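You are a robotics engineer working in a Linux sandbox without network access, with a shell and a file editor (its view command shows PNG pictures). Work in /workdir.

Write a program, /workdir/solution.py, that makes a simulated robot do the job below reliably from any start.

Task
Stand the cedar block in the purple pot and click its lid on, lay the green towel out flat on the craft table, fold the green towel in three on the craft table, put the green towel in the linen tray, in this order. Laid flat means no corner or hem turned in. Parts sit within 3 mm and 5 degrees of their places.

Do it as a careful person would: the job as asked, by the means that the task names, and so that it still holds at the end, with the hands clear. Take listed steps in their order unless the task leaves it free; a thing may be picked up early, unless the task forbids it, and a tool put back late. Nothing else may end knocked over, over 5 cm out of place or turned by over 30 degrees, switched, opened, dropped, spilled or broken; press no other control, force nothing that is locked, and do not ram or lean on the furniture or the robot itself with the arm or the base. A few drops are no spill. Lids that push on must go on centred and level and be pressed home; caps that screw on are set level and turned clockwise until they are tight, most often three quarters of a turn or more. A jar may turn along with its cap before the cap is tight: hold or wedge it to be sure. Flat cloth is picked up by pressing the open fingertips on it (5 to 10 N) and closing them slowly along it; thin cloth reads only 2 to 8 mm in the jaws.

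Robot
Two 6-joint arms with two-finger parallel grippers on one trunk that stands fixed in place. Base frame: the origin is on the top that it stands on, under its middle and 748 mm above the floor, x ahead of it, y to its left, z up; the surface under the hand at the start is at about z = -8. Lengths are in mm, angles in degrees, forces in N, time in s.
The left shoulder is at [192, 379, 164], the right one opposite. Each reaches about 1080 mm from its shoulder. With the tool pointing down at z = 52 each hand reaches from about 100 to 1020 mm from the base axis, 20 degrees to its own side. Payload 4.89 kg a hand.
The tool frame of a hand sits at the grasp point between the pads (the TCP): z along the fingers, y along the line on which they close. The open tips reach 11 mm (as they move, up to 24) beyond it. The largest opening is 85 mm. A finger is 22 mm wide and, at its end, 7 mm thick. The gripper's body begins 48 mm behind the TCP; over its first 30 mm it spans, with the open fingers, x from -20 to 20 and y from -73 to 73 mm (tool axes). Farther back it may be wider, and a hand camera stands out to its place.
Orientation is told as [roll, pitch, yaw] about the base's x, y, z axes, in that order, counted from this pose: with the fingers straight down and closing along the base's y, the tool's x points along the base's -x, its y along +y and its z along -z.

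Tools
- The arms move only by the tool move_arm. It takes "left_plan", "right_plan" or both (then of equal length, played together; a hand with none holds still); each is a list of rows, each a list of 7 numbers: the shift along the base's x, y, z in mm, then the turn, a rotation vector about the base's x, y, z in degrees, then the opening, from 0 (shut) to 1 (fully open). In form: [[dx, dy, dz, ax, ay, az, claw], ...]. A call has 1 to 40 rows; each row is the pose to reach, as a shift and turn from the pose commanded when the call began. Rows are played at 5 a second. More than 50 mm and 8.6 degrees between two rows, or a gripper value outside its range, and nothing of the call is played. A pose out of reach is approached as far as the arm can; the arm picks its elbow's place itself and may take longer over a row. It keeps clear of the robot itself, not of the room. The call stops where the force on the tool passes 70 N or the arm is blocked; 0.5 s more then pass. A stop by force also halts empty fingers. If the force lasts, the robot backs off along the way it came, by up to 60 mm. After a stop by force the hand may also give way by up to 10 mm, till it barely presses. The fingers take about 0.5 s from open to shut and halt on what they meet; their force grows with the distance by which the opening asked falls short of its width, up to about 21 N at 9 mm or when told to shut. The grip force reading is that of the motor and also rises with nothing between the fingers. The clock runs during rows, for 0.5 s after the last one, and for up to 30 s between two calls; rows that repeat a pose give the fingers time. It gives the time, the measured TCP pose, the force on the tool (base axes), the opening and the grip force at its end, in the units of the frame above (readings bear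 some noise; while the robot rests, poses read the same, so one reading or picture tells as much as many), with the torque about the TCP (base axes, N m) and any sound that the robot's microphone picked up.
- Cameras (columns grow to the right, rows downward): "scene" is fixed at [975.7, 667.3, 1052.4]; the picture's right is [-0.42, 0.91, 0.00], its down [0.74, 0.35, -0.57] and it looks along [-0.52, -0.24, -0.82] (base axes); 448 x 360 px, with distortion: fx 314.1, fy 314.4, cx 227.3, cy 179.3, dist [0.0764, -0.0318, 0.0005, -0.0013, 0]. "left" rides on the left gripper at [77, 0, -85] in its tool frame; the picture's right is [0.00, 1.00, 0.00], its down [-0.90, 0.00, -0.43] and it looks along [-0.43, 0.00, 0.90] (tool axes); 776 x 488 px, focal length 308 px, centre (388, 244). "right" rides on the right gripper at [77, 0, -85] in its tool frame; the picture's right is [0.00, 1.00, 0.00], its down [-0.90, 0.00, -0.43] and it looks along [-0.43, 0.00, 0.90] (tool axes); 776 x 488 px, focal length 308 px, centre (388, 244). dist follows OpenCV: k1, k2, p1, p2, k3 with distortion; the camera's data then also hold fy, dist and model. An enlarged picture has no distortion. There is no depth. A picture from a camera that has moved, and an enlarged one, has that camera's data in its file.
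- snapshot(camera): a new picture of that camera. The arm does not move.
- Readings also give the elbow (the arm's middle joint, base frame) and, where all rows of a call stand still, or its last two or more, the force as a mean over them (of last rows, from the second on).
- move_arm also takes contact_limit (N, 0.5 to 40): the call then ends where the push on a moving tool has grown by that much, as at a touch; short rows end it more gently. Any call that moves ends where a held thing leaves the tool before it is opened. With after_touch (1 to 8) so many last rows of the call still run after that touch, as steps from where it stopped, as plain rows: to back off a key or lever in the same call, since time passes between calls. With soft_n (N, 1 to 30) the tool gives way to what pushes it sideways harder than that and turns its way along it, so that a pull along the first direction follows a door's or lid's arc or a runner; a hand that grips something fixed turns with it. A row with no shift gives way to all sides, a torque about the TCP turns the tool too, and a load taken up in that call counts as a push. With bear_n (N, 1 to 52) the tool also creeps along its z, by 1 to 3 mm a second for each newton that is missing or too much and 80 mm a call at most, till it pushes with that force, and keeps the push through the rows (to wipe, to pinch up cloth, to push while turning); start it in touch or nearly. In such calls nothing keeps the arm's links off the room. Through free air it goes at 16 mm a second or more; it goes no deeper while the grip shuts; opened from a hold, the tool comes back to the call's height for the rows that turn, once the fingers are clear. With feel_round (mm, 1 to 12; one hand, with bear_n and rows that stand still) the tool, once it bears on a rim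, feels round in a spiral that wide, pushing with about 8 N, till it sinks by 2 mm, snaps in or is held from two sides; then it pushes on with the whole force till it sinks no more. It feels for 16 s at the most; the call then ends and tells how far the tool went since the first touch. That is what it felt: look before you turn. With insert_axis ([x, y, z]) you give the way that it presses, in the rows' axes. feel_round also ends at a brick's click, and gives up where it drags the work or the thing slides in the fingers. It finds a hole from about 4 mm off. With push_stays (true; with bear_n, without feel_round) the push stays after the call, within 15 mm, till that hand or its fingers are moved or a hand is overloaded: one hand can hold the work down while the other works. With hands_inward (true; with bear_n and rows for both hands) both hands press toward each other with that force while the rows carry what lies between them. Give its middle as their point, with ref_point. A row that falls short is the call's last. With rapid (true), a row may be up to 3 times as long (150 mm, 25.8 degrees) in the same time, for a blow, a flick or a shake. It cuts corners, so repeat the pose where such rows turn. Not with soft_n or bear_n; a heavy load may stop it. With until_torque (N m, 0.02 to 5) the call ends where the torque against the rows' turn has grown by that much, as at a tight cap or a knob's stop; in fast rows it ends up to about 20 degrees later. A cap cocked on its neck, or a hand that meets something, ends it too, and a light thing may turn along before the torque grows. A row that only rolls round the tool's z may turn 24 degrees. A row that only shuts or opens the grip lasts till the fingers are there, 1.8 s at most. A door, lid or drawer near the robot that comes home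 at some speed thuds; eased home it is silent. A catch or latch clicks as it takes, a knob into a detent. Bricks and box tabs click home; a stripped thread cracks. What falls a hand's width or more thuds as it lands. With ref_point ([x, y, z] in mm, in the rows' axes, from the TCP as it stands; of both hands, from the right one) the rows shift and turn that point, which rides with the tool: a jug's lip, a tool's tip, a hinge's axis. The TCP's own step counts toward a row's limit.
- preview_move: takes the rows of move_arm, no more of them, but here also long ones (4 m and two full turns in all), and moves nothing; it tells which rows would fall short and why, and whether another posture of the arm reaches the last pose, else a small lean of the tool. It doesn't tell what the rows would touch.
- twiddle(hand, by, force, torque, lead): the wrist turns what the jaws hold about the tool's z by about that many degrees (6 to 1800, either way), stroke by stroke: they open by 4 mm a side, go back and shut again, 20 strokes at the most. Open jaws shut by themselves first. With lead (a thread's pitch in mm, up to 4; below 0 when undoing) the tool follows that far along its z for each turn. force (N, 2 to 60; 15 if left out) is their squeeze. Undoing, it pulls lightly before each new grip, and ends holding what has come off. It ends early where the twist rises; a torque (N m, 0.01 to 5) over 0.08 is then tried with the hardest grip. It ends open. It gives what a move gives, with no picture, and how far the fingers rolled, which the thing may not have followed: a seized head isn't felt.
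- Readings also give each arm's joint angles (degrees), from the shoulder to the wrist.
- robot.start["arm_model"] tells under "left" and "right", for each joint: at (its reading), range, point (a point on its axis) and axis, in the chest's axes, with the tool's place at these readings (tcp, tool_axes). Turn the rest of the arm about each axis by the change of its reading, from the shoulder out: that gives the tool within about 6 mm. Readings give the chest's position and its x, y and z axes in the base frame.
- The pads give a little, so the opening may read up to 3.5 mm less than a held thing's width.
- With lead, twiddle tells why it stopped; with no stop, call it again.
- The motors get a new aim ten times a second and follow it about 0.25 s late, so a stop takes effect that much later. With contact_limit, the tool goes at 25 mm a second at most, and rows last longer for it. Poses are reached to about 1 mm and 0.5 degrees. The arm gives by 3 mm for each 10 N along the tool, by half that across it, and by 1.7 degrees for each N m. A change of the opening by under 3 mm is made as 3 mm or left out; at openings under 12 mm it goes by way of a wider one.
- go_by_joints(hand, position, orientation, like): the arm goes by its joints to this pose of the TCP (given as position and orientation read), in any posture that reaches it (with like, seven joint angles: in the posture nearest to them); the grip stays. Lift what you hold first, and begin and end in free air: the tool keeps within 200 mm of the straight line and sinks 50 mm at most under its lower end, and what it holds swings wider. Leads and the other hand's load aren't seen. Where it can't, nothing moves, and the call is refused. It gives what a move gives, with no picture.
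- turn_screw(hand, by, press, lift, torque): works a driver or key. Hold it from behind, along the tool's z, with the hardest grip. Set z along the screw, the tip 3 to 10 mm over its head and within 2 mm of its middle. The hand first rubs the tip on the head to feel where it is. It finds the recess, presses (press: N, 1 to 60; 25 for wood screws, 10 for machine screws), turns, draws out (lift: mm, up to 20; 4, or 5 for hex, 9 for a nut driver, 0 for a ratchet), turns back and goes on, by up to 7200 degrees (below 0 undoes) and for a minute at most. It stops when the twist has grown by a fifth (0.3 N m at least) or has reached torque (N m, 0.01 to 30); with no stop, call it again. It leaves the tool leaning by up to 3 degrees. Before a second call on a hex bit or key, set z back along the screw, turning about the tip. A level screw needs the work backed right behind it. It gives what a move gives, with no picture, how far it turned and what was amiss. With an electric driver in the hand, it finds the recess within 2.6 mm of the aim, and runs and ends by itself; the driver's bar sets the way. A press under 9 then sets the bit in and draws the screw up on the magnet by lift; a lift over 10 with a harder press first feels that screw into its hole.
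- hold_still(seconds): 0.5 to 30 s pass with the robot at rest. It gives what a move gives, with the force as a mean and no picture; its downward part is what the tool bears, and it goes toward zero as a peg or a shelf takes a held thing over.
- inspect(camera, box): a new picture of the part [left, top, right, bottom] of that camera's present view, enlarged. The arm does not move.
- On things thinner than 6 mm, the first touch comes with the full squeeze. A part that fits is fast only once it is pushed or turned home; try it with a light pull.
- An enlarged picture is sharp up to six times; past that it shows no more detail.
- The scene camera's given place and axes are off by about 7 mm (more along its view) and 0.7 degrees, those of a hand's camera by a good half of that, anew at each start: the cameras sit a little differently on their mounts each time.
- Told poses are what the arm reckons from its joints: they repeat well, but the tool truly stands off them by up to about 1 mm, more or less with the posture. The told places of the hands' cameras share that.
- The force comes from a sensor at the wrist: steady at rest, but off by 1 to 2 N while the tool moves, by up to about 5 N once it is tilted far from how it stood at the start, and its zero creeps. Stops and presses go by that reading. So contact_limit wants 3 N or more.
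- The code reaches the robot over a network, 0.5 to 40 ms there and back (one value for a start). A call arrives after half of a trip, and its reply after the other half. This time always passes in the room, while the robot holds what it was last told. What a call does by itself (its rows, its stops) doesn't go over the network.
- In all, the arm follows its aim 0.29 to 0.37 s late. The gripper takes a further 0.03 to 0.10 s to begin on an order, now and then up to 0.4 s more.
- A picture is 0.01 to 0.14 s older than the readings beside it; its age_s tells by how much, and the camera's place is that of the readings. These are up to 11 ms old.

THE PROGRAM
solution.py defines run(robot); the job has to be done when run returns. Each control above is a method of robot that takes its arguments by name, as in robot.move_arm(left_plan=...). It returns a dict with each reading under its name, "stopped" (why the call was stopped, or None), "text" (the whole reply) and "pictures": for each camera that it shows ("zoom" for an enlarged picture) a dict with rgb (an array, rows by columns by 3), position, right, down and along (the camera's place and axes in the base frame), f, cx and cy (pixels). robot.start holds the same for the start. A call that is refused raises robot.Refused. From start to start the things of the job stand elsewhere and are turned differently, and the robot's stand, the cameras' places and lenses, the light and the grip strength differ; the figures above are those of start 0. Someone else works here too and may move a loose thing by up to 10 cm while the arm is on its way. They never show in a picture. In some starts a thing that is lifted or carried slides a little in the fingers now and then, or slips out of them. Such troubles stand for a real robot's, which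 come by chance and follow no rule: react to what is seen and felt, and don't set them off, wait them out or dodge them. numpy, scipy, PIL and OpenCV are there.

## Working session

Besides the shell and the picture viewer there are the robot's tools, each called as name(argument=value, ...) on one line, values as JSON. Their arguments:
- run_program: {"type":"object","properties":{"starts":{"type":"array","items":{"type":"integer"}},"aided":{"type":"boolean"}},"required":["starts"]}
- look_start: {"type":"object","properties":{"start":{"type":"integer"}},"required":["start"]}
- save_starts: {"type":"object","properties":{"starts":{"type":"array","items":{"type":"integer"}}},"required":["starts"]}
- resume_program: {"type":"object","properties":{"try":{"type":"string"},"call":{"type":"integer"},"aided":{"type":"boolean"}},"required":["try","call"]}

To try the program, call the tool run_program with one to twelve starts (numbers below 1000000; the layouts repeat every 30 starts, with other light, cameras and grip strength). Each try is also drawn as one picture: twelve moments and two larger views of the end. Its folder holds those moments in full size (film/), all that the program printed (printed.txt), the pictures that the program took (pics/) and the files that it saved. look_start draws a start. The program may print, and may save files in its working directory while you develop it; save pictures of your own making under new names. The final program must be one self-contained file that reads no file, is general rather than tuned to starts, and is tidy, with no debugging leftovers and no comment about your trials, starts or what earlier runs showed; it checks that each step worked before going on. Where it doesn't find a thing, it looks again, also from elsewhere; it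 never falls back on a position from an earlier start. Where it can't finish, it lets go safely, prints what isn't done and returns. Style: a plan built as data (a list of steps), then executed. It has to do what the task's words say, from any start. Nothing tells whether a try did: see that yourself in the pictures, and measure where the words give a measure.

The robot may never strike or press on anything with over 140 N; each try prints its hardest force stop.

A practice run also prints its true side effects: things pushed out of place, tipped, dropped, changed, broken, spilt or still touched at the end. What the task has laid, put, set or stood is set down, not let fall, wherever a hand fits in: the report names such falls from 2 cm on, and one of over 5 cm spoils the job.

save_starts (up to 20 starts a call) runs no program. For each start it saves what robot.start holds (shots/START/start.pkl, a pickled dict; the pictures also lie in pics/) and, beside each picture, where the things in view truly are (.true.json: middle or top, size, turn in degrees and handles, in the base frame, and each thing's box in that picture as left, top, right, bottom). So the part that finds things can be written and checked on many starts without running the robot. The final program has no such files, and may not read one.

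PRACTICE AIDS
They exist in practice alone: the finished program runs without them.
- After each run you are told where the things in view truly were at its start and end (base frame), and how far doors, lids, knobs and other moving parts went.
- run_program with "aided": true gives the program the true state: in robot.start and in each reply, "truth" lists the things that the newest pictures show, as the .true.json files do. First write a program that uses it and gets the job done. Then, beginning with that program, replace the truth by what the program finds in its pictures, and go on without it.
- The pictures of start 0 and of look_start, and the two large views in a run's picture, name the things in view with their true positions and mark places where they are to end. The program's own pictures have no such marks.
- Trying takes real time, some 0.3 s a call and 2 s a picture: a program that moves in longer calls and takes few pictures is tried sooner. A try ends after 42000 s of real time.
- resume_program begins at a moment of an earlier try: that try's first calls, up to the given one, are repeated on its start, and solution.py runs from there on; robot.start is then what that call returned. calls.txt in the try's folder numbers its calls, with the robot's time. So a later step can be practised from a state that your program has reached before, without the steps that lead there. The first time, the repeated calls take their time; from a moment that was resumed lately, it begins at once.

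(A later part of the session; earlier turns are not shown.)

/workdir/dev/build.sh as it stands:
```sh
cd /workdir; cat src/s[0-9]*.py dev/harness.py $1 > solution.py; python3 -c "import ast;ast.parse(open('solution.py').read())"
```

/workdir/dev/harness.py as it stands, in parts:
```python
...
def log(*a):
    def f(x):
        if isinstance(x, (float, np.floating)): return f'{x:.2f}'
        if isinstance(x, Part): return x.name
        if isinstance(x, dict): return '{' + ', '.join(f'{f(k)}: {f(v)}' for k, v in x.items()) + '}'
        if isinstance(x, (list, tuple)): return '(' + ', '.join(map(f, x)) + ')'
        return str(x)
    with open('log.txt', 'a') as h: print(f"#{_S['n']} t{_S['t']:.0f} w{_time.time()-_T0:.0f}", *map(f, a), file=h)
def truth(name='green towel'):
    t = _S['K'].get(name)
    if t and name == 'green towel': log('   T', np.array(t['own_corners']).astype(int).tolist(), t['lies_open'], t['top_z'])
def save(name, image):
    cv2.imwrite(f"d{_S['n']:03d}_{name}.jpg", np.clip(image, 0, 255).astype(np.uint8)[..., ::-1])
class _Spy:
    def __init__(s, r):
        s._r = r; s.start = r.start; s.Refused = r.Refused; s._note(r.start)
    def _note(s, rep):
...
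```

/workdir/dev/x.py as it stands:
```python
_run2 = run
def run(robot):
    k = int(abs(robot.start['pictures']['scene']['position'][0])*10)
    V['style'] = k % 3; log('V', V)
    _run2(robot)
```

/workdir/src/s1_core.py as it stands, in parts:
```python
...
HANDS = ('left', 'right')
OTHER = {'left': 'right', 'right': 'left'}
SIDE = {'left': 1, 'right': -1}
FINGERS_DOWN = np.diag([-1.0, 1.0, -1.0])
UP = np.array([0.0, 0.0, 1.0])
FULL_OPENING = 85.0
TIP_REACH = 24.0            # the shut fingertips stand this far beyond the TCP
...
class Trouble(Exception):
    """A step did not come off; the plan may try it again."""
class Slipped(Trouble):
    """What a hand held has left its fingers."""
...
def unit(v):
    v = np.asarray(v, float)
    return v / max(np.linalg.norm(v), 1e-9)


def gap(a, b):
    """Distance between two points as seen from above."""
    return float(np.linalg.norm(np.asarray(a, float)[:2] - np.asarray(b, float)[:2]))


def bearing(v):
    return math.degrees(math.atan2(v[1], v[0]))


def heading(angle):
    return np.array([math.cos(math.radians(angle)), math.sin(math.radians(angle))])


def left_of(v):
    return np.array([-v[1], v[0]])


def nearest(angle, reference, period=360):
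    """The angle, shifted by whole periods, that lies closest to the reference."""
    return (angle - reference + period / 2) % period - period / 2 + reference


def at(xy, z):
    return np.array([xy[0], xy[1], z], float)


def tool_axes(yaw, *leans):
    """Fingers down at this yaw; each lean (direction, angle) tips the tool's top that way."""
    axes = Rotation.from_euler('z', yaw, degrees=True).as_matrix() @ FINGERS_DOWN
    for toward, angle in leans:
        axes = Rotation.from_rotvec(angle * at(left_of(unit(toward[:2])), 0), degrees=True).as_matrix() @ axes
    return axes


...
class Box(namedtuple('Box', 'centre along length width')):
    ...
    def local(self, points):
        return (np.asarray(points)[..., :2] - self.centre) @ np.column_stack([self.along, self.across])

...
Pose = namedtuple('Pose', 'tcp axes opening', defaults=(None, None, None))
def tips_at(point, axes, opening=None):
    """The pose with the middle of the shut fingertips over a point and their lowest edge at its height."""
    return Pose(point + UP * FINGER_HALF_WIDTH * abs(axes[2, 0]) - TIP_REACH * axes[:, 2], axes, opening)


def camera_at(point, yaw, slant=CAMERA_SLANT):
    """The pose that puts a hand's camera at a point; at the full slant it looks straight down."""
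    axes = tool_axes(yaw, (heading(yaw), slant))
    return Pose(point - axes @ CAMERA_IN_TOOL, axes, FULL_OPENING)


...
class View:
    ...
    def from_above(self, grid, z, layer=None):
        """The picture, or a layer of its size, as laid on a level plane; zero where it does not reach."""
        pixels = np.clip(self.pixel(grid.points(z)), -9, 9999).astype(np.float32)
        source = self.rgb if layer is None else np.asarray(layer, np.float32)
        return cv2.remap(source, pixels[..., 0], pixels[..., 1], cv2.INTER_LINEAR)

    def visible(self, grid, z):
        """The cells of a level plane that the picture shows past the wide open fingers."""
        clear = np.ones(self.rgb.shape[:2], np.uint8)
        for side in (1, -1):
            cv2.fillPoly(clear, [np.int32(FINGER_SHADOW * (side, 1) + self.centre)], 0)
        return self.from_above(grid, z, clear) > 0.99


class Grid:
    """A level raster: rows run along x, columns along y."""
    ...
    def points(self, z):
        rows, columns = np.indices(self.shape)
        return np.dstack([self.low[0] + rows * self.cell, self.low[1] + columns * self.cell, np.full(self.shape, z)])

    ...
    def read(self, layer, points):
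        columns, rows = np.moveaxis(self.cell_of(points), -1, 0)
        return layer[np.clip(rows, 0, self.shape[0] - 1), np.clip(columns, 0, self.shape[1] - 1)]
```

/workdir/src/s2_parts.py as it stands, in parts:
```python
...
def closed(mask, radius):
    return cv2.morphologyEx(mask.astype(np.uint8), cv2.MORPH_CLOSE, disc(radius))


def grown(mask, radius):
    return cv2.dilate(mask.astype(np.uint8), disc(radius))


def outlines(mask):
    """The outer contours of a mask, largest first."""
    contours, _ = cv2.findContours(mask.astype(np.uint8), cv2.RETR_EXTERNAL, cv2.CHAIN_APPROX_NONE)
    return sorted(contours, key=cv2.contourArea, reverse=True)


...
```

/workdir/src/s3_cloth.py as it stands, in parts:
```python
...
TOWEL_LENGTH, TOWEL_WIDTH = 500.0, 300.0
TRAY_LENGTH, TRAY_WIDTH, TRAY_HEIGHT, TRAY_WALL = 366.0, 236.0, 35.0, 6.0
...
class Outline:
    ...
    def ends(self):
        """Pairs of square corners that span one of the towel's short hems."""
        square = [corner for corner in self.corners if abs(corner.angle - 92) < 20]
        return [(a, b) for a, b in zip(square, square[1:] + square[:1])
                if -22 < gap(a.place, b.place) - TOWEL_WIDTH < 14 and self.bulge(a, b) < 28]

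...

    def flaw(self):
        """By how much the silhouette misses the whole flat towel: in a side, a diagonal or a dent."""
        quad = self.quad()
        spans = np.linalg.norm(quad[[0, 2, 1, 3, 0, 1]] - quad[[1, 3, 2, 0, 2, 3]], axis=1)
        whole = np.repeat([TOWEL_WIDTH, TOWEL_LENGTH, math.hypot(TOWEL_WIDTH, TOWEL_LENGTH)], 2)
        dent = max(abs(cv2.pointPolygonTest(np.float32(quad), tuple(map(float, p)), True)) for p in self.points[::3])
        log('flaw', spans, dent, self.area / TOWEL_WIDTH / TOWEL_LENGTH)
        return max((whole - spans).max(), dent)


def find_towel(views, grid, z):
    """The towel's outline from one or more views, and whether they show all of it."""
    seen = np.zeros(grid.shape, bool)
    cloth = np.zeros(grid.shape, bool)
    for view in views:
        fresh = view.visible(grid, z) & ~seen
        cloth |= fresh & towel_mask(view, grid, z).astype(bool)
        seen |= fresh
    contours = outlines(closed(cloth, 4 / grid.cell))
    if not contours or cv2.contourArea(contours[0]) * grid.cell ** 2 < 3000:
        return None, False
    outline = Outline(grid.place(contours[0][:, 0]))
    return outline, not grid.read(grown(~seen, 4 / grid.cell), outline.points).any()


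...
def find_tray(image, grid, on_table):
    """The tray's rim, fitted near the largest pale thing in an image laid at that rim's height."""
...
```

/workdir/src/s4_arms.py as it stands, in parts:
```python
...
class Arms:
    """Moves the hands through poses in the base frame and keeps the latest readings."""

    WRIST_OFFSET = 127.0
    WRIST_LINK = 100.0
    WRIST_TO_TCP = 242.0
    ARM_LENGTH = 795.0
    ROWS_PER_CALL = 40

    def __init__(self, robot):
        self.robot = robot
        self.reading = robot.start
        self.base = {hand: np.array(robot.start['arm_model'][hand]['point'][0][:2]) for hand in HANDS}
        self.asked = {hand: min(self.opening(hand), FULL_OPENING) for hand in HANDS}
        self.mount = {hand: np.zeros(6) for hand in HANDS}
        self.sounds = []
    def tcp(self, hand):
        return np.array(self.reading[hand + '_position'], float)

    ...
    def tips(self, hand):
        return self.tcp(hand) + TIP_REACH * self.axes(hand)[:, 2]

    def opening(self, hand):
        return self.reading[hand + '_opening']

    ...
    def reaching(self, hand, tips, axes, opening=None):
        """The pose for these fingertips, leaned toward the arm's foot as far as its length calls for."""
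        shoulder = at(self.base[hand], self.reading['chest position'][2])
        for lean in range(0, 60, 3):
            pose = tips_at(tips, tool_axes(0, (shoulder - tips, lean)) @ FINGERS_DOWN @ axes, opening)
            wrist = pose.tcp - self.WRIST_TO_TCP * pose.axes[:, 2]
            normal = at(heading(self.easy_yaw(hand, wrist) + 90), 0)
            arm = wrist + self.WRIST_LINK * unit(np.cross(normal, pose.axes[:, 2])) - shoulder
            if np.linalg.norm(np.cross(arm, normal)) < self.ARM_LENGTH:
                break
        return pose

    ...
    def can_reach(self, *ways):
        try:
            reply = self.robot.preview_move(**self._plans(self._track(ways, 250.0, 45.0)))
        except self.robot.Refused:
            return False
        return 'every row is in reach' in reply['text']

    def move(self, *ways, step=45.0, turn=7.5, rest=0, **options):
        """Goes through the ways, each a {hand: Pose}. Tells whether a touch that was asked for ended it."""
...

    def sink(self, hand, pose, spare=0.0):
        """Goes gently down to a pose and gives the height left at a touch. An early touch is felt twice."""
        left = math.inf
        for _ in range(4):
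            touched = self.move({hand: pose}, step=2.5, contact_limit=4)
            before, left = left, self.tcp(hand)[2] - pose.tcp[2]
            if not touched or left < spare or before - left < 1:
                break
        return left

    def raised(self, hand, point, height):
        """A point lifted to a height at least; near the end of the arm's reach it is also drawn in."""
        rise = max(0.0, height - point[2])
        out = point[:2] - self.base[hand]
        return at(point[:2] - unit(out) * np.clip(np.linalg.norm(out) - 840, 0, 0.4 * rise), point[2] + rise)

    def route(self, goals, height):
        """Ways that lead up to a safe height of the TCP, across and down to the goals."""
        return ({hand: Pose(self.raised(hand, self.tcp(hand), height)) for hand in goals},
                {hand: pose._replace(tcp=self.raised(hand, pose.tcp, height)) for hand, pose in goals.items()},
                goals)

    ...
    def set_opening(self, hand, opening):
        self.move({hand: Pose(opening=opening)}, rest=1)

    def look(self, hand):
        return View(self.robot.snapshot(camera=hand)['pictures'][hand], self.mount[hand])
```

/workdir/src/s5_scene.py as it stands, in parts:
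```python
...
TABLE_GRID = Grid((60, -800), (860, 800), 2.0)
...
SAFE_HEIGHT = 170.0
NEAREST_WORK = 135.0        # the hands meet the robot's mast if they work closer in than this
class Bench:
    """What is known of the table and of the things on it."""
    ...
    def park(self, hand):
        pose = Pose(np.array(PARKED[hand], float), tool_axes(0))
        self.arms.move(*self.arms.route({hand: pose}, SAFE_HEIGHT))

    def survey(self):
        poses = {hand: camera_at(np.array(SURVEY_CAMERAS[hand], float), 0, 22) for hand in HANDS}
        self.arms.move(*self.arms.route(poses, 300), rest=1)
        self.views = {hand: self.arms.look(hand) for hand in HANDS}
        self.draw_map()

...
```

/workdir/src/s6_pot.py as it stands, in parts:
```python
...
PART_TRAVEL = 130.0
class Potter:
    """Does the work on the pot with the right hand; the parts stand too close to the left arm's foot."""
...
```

```bash
cd /workdir && cp src/s7_towel.py dev/s7_old.py && cat > src/s7_towel.py <<'E'
# ---------------------------------------------------------------- handling cloth

DIAGONAL = math.hypot(TOWEL_LENGTH, TOWEL_WIDTH)
CLOTH = 5.0                 # the height of one layer
HELD_OPENING = 1.7          # the jaws read at least this with cloth between them
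FINGER_ROOM = 26.0
CLOTH_GRID = Grid((60, -720), (860, 620), 1.5)
Bite = namedtuple('Bite', 'place inward')       # the inner finger stays at the place, the other slides up to it
V = dict(style=0, lean=20, iron=25)


class ClothHands:
    """Looks at the towel, pinches, carries and releases it. Heights are those of the fingertips above the table."""

    def __init__(self, arms, bench):
        self.arms, self.bench = arms, bench
        self.lane = None
        self.outline = None     # as last seen, until the towel is touched again
        self.twist = {}         # for each hand, its yaw less the bearing in which the cloth leaves its fingers

    def choose_lane(self):
        self.bench.park('right')
        self.bench.survey()
        self.lane = self.bench.lane()
        log('lane', self.lane, 'tray', self.bench.tray)

    def spot(self, hand, x, aside=0.0):
        """A place along the lane. Near the robot a hand keeps out of the other arm's way."""
        place = self.lane.place((x - self.lane.centre[0]) / self.lane.along[0])
        return np.array([x, SIDE[hand] * max(SIDE[hand] * (place[1] + aside), min(-40, 260 - x))])

    def stand_aside(self, hand):
        pose = Pose(at(self.lane.place(20, SIDE[hand] * 480), 380), tool_axes(-SIDE[hand] * 45), FULL_OPENING)
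        if np.linalg.norm(self.arms.tcp(hand) - pose.tcp) > 10:
            self.arms.move(*self.arms.route({hand: pose}, self.bench.table + SAFE_HEIGHT))

    def view_of(self, hand, place, height, yaws):
        """A picture with a place in the middle of what the fingers leave clear."""
        arms, table = self.arms, self.bench.table
        for slant, drop in ((10, 0), (0, 0), (-12, 0.1), (-24, 0.2)):
            for yaw in yaws:
                high = height * (1 - drop)
                behind = high * math.tan(math.radians(10 - slant))
                pose = camera_at(at(place[:2] - behind * heading(yaw), table + high), yaw, slant)
                ways = arms.route({hand: pose}, table + SAFE_HEIGHT)
                if arms.can_reach(*ways):
                    arms.move(*ways, rest=1)
                    return arms.look(hand)
                log('view: unreachable', hand, place, yaw, slant)
        raise Trouble('the camera could not be brought over the towel')

    def towel_in(self, views, floor=0.0):
        return find_towel(views, CLOTH_GRID, self.bench.table + floor + CLOTH, self.bench.top)

    def find(self, place=None, floor=0.0):
        """The towel's outline, wherever it lies. Both hands are empty."""
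        if self.outline is None:
            self.stand_aside('left')
            place, views = self.lane.centre if place is None else place, []
            for yaws in ((90, 45), (90, 45), (0, 45)):
                views.insert(0, self.view_of('right', place, 480, yaws))
                outline, whole = self.towel_in(views, floor)
                if outline is None:
                    self.bench.survey()
                    self.stand_aside('left')
                    outline, whole = self.towel_in(self.bench.views.values(), floor)
                if outline is None:
                    raise Trouble('the towel was not found')
                if whole:
                    break
                place = outline.centre
            self.outline = outline
            truth(); log('outline', len(views), outline.box, [(c.place, c.angle) for c in outline.corners])
        return self.outline

    def corner_near(self, hand, place, merit):
        """Looks down on a place and gives the corner of the towel that scores best there."""
        for height, yaws in ((320, (70, 30, 110)), (420, (30, 110, 70))):
            view = self.view_of(hand, place, height, [-SIDE[hand] * yaw for yaw in yaws])
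            outline, _ = self.towel_in([view])
            hidden = grown(~view.visible(CLOTH_GRID, self.bench.table + CLOTH), 10)
            corners = [c for c in outline.corners if not CLOTH_GRID.read(hidden, c.place)] if outline else []
            if corners and max(map(merit, corners)) > 0:
                corner = max(corners, key=merit)
                log('corner', hand, corner.place, bearing(corner.inward), corner.angle); truth()
                return corner
        raise Trouble('the corner of the towel was not seen')

    def pose(self, hand, place, height, trail, lean=0.0, opening=None, drag=None):
        """A pose with the cloth leaving the fingers along `trail`, and the tool's top leaning the way it drags."""
        axes = tool_axes(bearing(trail) + self.twist[hand], (-trail if drag is None else drag, lean))
        return self.arms.reaching(hand, at(place, self.bench.table + height), axes, opening)

    def face(self, hand, trail):
        """Chooses which finger is the inner one, so that the hand's camera ends up on its own side."""
        self.twist[hand] = nearest(bearing(trail) + 90, -SIDE[hand] * 70, 180) - bearing(trail)

    def room_for(self, bite, opening=48.0):
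        """How far the open fingers keep from other things, the table's edge and the robot."""
        fingers = np.array([bite.place, bite.place - (opening + 4) * bite.inward])
        if not self.bench.top.holds(fingers[0], -25) or fingers[:, 0].mean() < NEAREST_WORK - 5:
            return 0.0
        return float(TABLE_GRID.read(self.bench.free, fingers).min())

    def pinch(self, bites, opening=48.0, floor=0.0, push=7, lean=4.0):
        """Presses the open fingertips on the cloth and closes them along it. With no floor given, it is felt for."""
        arms = self.arms

        def poses(height):
            return {hand: self.pose(hand, place - inward * opening / 2, (floor or 0) + height, inward, lean, opening)
                    for hand, (place, inward) in bites.items()}

        arms.move(*arms.route(poses(75), self.bench.table + 140))
        self.outline = None
        if floor is None:
            for hand, pose in poses(2).items():
                arms.sink(hand, pose, 6, limit=push + 3)
        else:
            arms.move(poses(14), poses(6), poses(2), step=25)
        start = {hand: arms.tcp(hand) for hand in bites}
        arms.move(*({hand: Pose(start[hand] + at(bite.inward * (opening - jaws) / 2, 0), None, jaws)
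                     for hand, bite in bites.items()}
                    for jaws in (opening, opening, *np.linspace(opening, 0, round(opening / 5) + 1), 0)), bear_n=push)
        log('pinch', {hand: (arms.opening(hand), arms.tips(hand)) for hand in bites})
        if any(arms.opening(hand) < HELD_OPENING for hand in bites):
            raise Trouble('the fingers did not catch the towel')

    def holds(self, hand):
        return self.arms.asked[hand] < 1 < self.arms.opening(hand)

    def carry(self, *ways, step=25.0, **options):
        touched = self.arms.move(*ways, step=step, **options)
        if not all(self.holds(hand) for way in ways for hand in way):
            raise Slipped('the towel slipped from the fingers')
        return touched

    def stretch(self, poses_at, least, most):
        """Draws the hands apart until the cloth between them is taut. Gives their distance."""
        span = 0.0
        for _ in range(3):
            touched = self.carry(poses_at(most), step=5, contact_limit=3)
            before, span = span, gap(self.arms.tips('left'), self.arms.tips('right'))
            log('stretch', touched, span)
            if not touched or span > least or span - before < 8:
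                break
        return span

    def release(self, trails, opening=36.0, iron=0.0):
        """Opens the jaws with the inner finger at rest, strokes outward over the hem, and lifts off."""
        start = {hand: self.arms.tcp(hand) for hand in trails}

        def poses(out, up):
            return {hand: Pose(start[hand] + at(-out * trail, up), None, opening) for hand, trail in trails.items()}

        self.arms.move(poses(opening / 2, 0), step=opening / 6, rest=1)
        self.arms.move(poses(opening / 2 + iron, 0), poses(opening / 2 + iron, 30), poses(opening / 2, 90), step=15)

    def trail_out(self, holder, height):
        """Lets the towel hang from one hand and trails it along the lane, down to a height. Gives the way it went."""
        near, far = self.spot(OTHER[holder], 195), self.spot(holder, 680 if height > 100 else 600)
        out = unit(far - near)
        self.carry({holder: self.pose(holder, near + 150 * out, 520, -out)},
                   {holder: self.pose(holder, near + 70 * out, 590, -out)},
                   {holder: self.pose(holder, near, 580, -out)}, rest=2)
        self.carry({holder: self.pose(holder, near + 75 * out, 525, -out)},
                   {holder: self.pose(holder, far, height, -out)})
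        return out

    def put_down(self):
        """After a mishap: frees the empty hands, and lays down in the lane what is still held."""
        arms, table = self.arms, self.bench.table
        self.outline = None
        held = [hand for hand in HANDS if self.holds(hand) and arms.tips(hand)[2] > table + 45]
        for hand in HANDS:
            if hand not in held[:1] and arms.asked[hand] < FULL_OPENING:
                arms.set_opening(hand, max(arms.asked[hand], 30))
                arms.move({hand: Pose(arms.raised(hand, arms.tcp(hand), table + 140))}, step=20)
        for hand in held[:1]:
            self.stand_aside(OTHER[hand])
            self.release({hand: -self.trail_out(hand, 10)}, iron=15)


# ---------------------------------------------------------------- laying out, folding and stowing the towel

FLAT_LENGTH, FLAT_WIDTH = 494.0, 292.0      # between the rounded corners of the towel as it lies
FOLD_GAP = 18.0                             # the first flap stops this far short of the second crease


class Folder(ClothHands):
    """The steps of the work on the towel."""

    def __init__(self, arms, bench):
        super().__init__(arms, bench)
        self.last_way = 1       # the end of the lane, far (1) or near (-1), at which the towel was last held

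    def take_first_corner(self, outline):
        """Lifts the towel by the corner that sticks out most, or else by its middle. Gives the hand that holds it."""
        def bite_at(corner):
            return Bite(corner.place + 40 * corner.inward, corner.inward)

        corners = [corner for corner in outline.corners if self.room_for(bite_at(corner), 56) > FINGER_ROOM]
        if not corners:
            return self.take_middle(outline)
        rough = max(corners, key=lambda c: gap(c.place, outline.centre) - 1.5 * max(0, c.angle - 100))
        hand = 'left' if rough.place[1] > self.spot('left', rough.place[0], -120)[1] else 'right'
        self.stand_aside(OTHER[hand])
        bite = bite_at(self.corner_near(hand, rough.place, lambda c: 35 - gap(c.place, rough.place)))
        return self.lift(hand, bite, outline.centre)

    def take_middle(self, outline):
        bites = [Bite(outline.centre + share * (point - outline.centre), heading(angle))
                 for point in outline.points[::10] for share in (0.2, 0.45, 0.7) for angle in (0, 90, 180, 270)]
        bite = max(bites, key=lambda b: min(self.room_for(b, 56), 45) + min(outline.depth(b.place - 28 * b.inward), 30))
        hand = 'left' if bite.place[1] > 0 else 'right'
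        self.stand_aside(OTHER[hand])
        return self.lift(hand, bite, outline.centre)

    def lift(self, hand, bite, over):
        self.face(hand, -self.lane.along)
        self.pinch({hand: bite}, 56, floor=None)
        self.carry({hand: self.pose(hand, bite.place + 20 * bite.inward, 110, bite.inward)},
                   {hand: self.pose(hand, (bite.place + 2 * over) / 3, 350, bite.inward)})
        return hand

    def diagonal(self, holder, span, height, aside=0.0):
        """Both hands in line along the lane, the holder being the farther one."""
        helper = OTHER[holder]
        near, far = (self.spot(hand, x, SIDE[holder] * aside) for hand, x in ((helper, 180), (holder, 730)))
        middle, out = (near + far) / 2, unit(far - near)
        return {holder: self.pose(holder, middle + out * span / 2, height, -out),
                helper: self.pose(helper, middle - out * span / 2, height, out)}

    def take_opposite_corner(self, holder):
        """Trails the towel out; the other hand takes its tip and stretches it. Gives the span held."""
        helper = OTHER[holder]
        out = self.trail_out(holder, 180)
        held = self.arms.tips(holder)[:2]
        tip = self.corner_near(helper, held - 410 * out, lambda c: gap(c.place, held) - 250)
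        self.face(helper, out)
        self.pinch({helper: Bite(tip.place + 38 * tip.inward, tip.inward)}, 54)
        self.carry({helper: self.pose(helper, tip.place + 50 * tip.inward, 60, tip.inward)},
                   self.diagonal(holder, min(400, gap(tip.place, held) - 10), 310))
        return self.stretch(lambda span: self.diagonal(holder, span, 310), DIAGONAL - 80, DIAGONAL - 10)

    def take_short_hem(self, holder, span):
        """Lays the towel, held by its diagonal, to one side; the helper changes to the corner next to the holder's."""
        arms, helper, side = self.arms, OTHER[holder], SIDE[holder]
        self.carry(self.diagonal(holder, span - 12, 280, -135), step=20, rest=2)
        self.carry(self.diagonal(holder, span - 12, 225, -110), self.diagonal(holder, span - 12, 35, 95), step=20)
        held = arms.tips(holder)[:2]
        out = unit(held - arms.tips(helper)[:2])
        self.release({helper: out})
        expected = held - 140 * out - side * 225 * left_of(out)
        corner = self.corner_near(helper, expected, lambda c: 170 - gap(c.place, expected) - 2 * abs(c.angle - 90))
        bite = Bite(corner.place + 36 * corner.inward, corner.inward)
        if not 170 < gap(corner.place, held) < TOWEL_WIDTH + 10 or self.room_for(bite) < 12:
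            raise Trouble('the corner next to the held one was not found')
        self.face(helper, corner.inward)
        self.pinch({helper: bite})

    def lay(self, way, slant, inset, span=None):
        """Lifts the towel by a short hem and trails it out along the lane, outward (way 1) or inward (-1)."""
        arms, lane = self.arms, self.lane
        trails = self.hem_trails(way, slant)
        hang, end = TOWEL_LENGTH - inset, TOWEL_LENGTH / 2 - inset
        lean = V['lean'] if way > 0 else 5

        def hem(ahead, height, tilt=0.0, width=None):
            return {hand: self.pose(hand, lane.place(way * ahead, SIDE[hand] * (width or span) / 2), height,
                                    trails[hand], tilt, drag=way * lane.along) for hand in HANDS}

        self.last_way = way
        here = way * lane.local((arms.tips('left') + arms.tips('right')) / 2)[0]
        self.carry({hand: Pose(arms.tcp(hand) + 60 * UP) for hand in HANDS})
        self.carry(hem(here - 120, 300, width=span or 215), hem(-120, hang + 45, width=span or 215))
        span = span or self.stretch(lambda width: hem(-120, hang + 45, width=width), 235, TOWEL_WIDTH) - 6
        start = -TOWEL_LENGTH / 2 - 12
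        self.carry(hem(start, hang + 22, lean / 2), step=15, rest=3)
        log('hanging', arms.tips('left'), arms.tips('right')); peek()
        self.carry(hem(start + 62, hang - 18, lean / 2), hem(end - 90, 78, lean), hem(end, 7, lean), step=20)
        self.release(trails, iron=V['iron'])

    def hem_trails(self, way, slant):
        """The ways in which the cloth leaves hands that hold the two corners of a short hem."""
        return {hand: heading(bearing(-way * self.lane.along) + SIDE[hand] * way * slant) for hand in HANDS}

    def lay_from_heap(self, outline):
        holder = self.take_first_corner(outline)
        for _ in range(3):
            span = self.take_opposite_corner(holder)
            if span > DIAGONAL - 80:
                self.take_short_hem(holder, span)
                return self.lay(1, 45, 22)
            self.carry(self.diagonal(holder, span - 60, 110))
            self.release({holder: -self.lane.along})
            self.stand_aside(holder)
            holder = OTHER[holder]
        raise Trouble("the towel's diagonal was not found")

    def lay_by_end(self, outline):
        """Lays the towel anew by the corners of a short hem, if one lies free; by choice not the one last held."""
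        choices = []
        for first, second in outline.ends():
            sideways = unit(second.place - first.place)
            inward = left_of(sideways)
            way = 1 if inward @ self.lane.along < 0 else -1
            corners = dict(zip(('right', 'left')[::way], (first.place, second.place)))
            for slant, deep, wide in ((45, 25, 25), (0, 35, 14)):
                bites = {hand: Bite(corners[hand] + deep * inward - SIDE[hand] * way * wide * sideways,
                                    heading(bearing(inward) + SIDE[hand] * way * slant)) for hand in HANDS}
                if min(map(self.room_for, bites.values())) > FINGER_ROOM and abs(inward @ self.lane.along) > 0.7:
                    choices.append((way, slant, deep, bites))
        if not choices:
            return False
        way, slant, deep, bites = min(choices, key=lambda choice: choice[0] == self.last_way)
        for hand, trail in self.hem_trails(way, slant).items():
            self.face(hand, trail)
        self.pinch(bites)
        self.lay(way, slant, deep, gap(self.arms.tips('left'), self.arms.tips('right')) + 2)
        return True

    def lies_flat(self, outline, leeway):
        """Whether the whole towel shows, on the table, off other things and within the hands' reach."""
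        clear = TABLE_GRID.read(self.bench.free, outline.points).min() > 10
        placed = self.bench.top.holds(outline.points, 4).all() and outline.points[:, 0].min() > NEAREST_WORK - 20
        log('flat?', clear, placed)
        return outline.flaw(FLAT_LENGTH, FLAT_WIDTH) < leeway and clear and placed

    def lay_flat(self):
        for attempt in range(7):
            outline = self.find()
            if self.lies_flat(outline, 13 + 1.5 * max(0, attempt - 2)):
                return
            if attempt == 4 or not self.lay_by_end(outline):
                self.lay_from_heap(outline)
        raise Trouble('the towel does not lie flat')

    def fold_over(self, corners, forward, travel, floor):
        """Takes a short hem by its corners and turns it over, so that it comes to lie that far forward."""
        inset, arc, tilt = 35.0, 95.0, 45.0
        middle = (corners['left'] + corners['right']) / 2
        inboard = {hand: unit(middle - corners[hand]) for hand in HANDS}
        bites = {hand: Bite(corners[hand] + inset * forward + 14 * inboard[hand], forward) for hand in HANDS}
        run = travel - 2 * inset + 6

        def poses(ahead, height, lean=tilt, slack=3.0, opening=None):
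            return {hand: self.pose(hand, bite.place + ahead * forward + slack * inboard[hand], height, forward,
                                    lean - 4, opening, drag=forward) for hand, bite in bites.items()}

        for hand in HANDS:
            self.face(hand, forward)
        self.pinch(bites)
        self.last_way = -1 if forward @ self.lane.along > 0 else 1
        self.carry(*(poses(run * (1 - math.cos(math.pi * u)) / 2, arc * math.sin(math.pi * u) + u * (floor + 20),
                           tilt * min(1, 1.5 * u)) for u in np.linspace(0, 1, 13)[1:]))
        self.arms.move(poses(run, floor + 20, opening=25))
        self.arms.move(poses(run + 20, floor + 25, slack=-7), poses(run + 20, floor + 90, slack=-7),
                       poses(run, floor + 130, 4, -7), step=25)

    def hems(self, outline):
        """The corners of the far and the near end, by hand, and the way from the near end to the far one."""
        quad = sorted(outline.quad(), key=lambda corner: corner @ self.lane.along)
        near, far = (dict(zip(HANDS, sorted(end, key=lambda corner: -corner @ self.lane.across)))
                     for end in (quad[:2], quad[2:]))
        return far, near, (sum(far.values()) - sum(near.values())) / 2

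    def fold_far_third(self):
        far, _, out = self.hems(self.find())
        length = np.linalg.norm(out)
        travel = length * 2 / 3 - FOLD_GAP
        self.fold_over(far, -unit(out), travel, CLOTH)
        if self.find().flaw(length - travel / 2, FLAT_WIDTH) > 25:
            raise Trouble('the first fold came out crooked')

    def fold_near_third(self):
        _, near, out = self.hems(self.find())
        self.fold_over(near, unit(out), np.linalg.norm(out) - 15, 3 * CLOTH)
        if self.find(floor=CLOTH).flaw(FLAT_WIDTH, FLAT_LENGTH / 3 + 10) > 25:
            raise Trouble('the second fold came out crooked')

    def locate_tray(self):
        """A fresh look at the tray from above, and a new survey if it is not where it was."""
        bench = self.bench
        for _ in range(3):
            if bench.tray:
                view = self.view_of('right', bench.tray.centre, 480, (90, 45, 0))
                image = view.from_above(TABLE_GRID, bench.table + TRAY_HEIGHT)
                tray = find_tray(image, TABLE_GRID, bench.tray.holds(TABLE_GRID.points(0), 40))
                if tray and gap(tray.centre, bench.tray.centre) < 25:
                    log('tray', tray)
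                    return tray
            bench.survey()
            self.stand_aside('left')
        raise Trouble('the linen tray was not found')

    def stow(self):
        """Takes the folded towel by the middle of an end, lets it hang, and trails it into the tray."""
        hand, box, tray = 'right', self.find().box, self.locate_tray()
        bite = max((Bite(box.centre - way * (box.length / 2 - 42), way) for way in (box.along, -box.along)),
                   key=lambda b: min(self.room_for(b, 62), FINGER_ROOM) + 5 * b.inward[1])

        def on_table(ahead, height):
            return {hand: self.pose(hand, bite.place + ahead * bite.inward, height, bite.inward, 10)}

        def in_tray(ahead, height, lean, opening=None):
            return {hand: self.pose(hand, tray.place(ahead), height, -tray.along, lean, opening)}

        self.twist[hand] = -90
        self.pinch({hand: bite}, 62, CLOTH, push=9, lean=10)
        self.carry(on_table(18, 80), on_table(208, 290), on_table(208, 330), step=20)
        self.carry(in_tray(20, 330, 30), in_tray(-140, 320, 45), step=20, turn=5, rest=2)
        peek()
        self.carry(in_tray(-130, 265, 45), in_tray(60, 70, 45), in_tray(120, 22, 25), step=15)
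        self.arms.move(in_tray(128, 22, 20, 42), in_tray(130, 100, 20), step=25)
        towel = self.find(tray.centre, 3 * CLOTH)
        log('stowed', tray.local(towel.quad()))
        if towel.flaw(FLAT_WIDTH, FLAT_LENGTH / 3 + 10) > 30 or not tray.holds(towel.points, -TRAY_WALL).all():
            raise Trouble('the towel does not lie neatly in the tray')


E
cat > src/s9_plan.py <<'E'
# ---------------------------------------------------------------- the plan

Step = namedtuple('Step', 'goal action recover back')       # after a mishap the plan goes back by so many steps
TRIES_PER_STEP = 6


def make_plan(robot):
    arms = Arms(robot)
    bench = Bench(arms)
    potter, folder = Potter(arms, bench), Folder(arms, bench)
    return [Step('feel for the table', bench.feel_table, potter.let_go, 0),
            Step('set the camera right', potter.calibrate, potter.let_go, 0),
            Step('stand the cedar block in the pot', potter.stand_block, potter.let_go, 0),
            Step('click the lid on', potter.click_lid, potter.let_go, 0),
            Step('find room for the towel', folder.choose_lane, potter.let_go, 0),
            Step('lay the towel out flat', folder.lay_flat, folder.put_down, 0),
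            Step('fold its far third over', folder.fold_far_third, folder.put_down, 1),
            Step('fold its near third over', folder.fold_near_third, folder.put_down, 2),
            Step('put it in the linen tray', folder.stow, folder.put_down, 3)]


def execute(plan):
    """Runs the steps in order, going back after a mishap. Gives the steps that were left undone."""
    index, mishaps = 0, [0] * len(plan)
    while index < len(plan) and max(mishaps) < TRIES_PER_STEP:
        step = plan[index]
        try:
            log('STEP', step.goal)
            step.action()
            index += 1
        except Trouble as trouble:
            print(f'{step.goal}: {trouble}')
            log('TROUBLE', step.goal, trouble); peek()
            mishaps[index] += 1
            index -= step.back
            for _ in range(3):
                try:
                    step.recover()
                    break
                except Trouble as more:
                    print(f'while letting go: {more}')
                    log('TROUBLE in recover', more)
    return plan[index:]


def run(robot):
    undone = execute(make_plan(robot))
    print('Not done: ' + '; '.join(step.goal for step in undone) if undone else 'All steps are done.')
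E
python3 - <<'E'
import re
def sub(f,a,b):
    s=open(f).read(); assert a in s,(f,a); open(f,'w').write(s.replace(a,b,1))
f='src/s3_cloth.py'
s=open(f).read()
i=s.index('    def flaw(self):'); j=s.index('def find_towel')
s=s[:i]+'''    def depth(self, point):
        """How far inside the outline a point lies."""
        return cv2.pointPolygonTest(np.float32(self.points), tuple(map(float, point)), True)

    def flaw(self, length, width):
        """By how much the silhouette misses a rectangle of this size: in a side, a diagonal or a dent."""
        quad = self.quad()
        spans = np.linalg.norm(quad[[0, 2, 1, 3, 0, 1]] - quad[[1, 3, 2, 0, 2, 3]], axis=1)
        whole = np.repeat([width, length, math.hypot(width, length)], 2)
        dent = max(abs(cv2.pointPolygonTest(np.float32(quad), tuple(map(float, p)), True)) for p in self.points[::3])
        log('flaw', spans - whole, dent, self.area / width / length)
        return max(np.abs(whole - spans).max(), dent)


'''+s[j:]
open(f,'w').write(s)
sub(f,'def find_towel(views, grid, z):\n    """The towel\'s outline from one or more views,','def find_towel(views, grid, z, table_top):\n    """The towel\'s outline from one or more views,')
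sub(f,'outlines(closed(cloth, 4 / grid.cell))','outlines(closed(cloth & table_top.holds(grid.points(z), 25), 4 / grid.cell))')
f='src/s4_arms.py'
sub(f,'''        """The pose for these fingertips, leaned toward the arm's foot as far as its length calls for."""
        shoulder = at(self.base[hand], self.reading['chest position'][2])
        for lean in range(0, 60, 3):
            pose = tips_at(tips, tool_axes(0, (shoulder - tips, lean)) @ FINGERS_DOWN @ axes, opening)''','''        """The pose for these fingertips, leaned toward the arm's foot or away from it as its reach calls for."""
        shoulder = at(self.base[hand], self.reading['chest position'][2])
        toward = (shoulder - tips) * (1 if gap(shoulder, tips) > 330 else -1)
        for lean in range(0, 60, 3):
            pose = tips_at(tips, tool_axes(0, (toward, lean)) @ FINGERS_DOWN @ axes, opening)''')
sub(f,"< self.ARM_LENGTH:","< self.ARM_LENGTH and gap(wrist, shoulder) > self.NEAREST_WRIST:")
sub(f,"    ROWS_PER_CALL = 40","    NEAREST_WRIST = 255.0\n    ROWS_PER_CALL = 40")
sub(f,"def sink(self, hand, pose, spare=0.0):","def sink(self, hand, pose, spare=0.0, limit=4):")
sub(f,"step=2.5, contact_limit=4)","step=limit * 0.6, contact_limit=limit)")
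f='src/s6_pot.py'
s=open(f).read().rstrip('\n')+'''

    def let_go(self):
        """After a mishap: sets down what is still held, opens the fingers and lifts them clear."""
        arms, hand = self.arms, self.HAND
        if arms.opening(hand) > arms.asked[hand] + 1.5:
            arms.sink(hand, Pose(at(arms.tcp(hand), self.bench.table + TIP_REACH)), 10)
        arms.set_opening(hand, min(FULL_OPENING, arms.opening(hand) + 12))
        arms.move({hand: Pose(arms.raised(hand, arms.tcp(hand), self.bench.table + PART_TRAVEL))}, step=15)


'''
open(f,'w').write(s)
f='dev/harness.py'
sub(f,"def save(name","def peek():\n    _S['r'].snapshot(camera='scene'); truth()\ndef save(name")
sub(f,"s._r = r;","s._r = r; _S['r'] = s;")
open('dev/x.py','w').write('''
TRIES_PER_STEP = 2
''')
E
sh dev/build.sh dev/x.py
```

```text
(no output)
```

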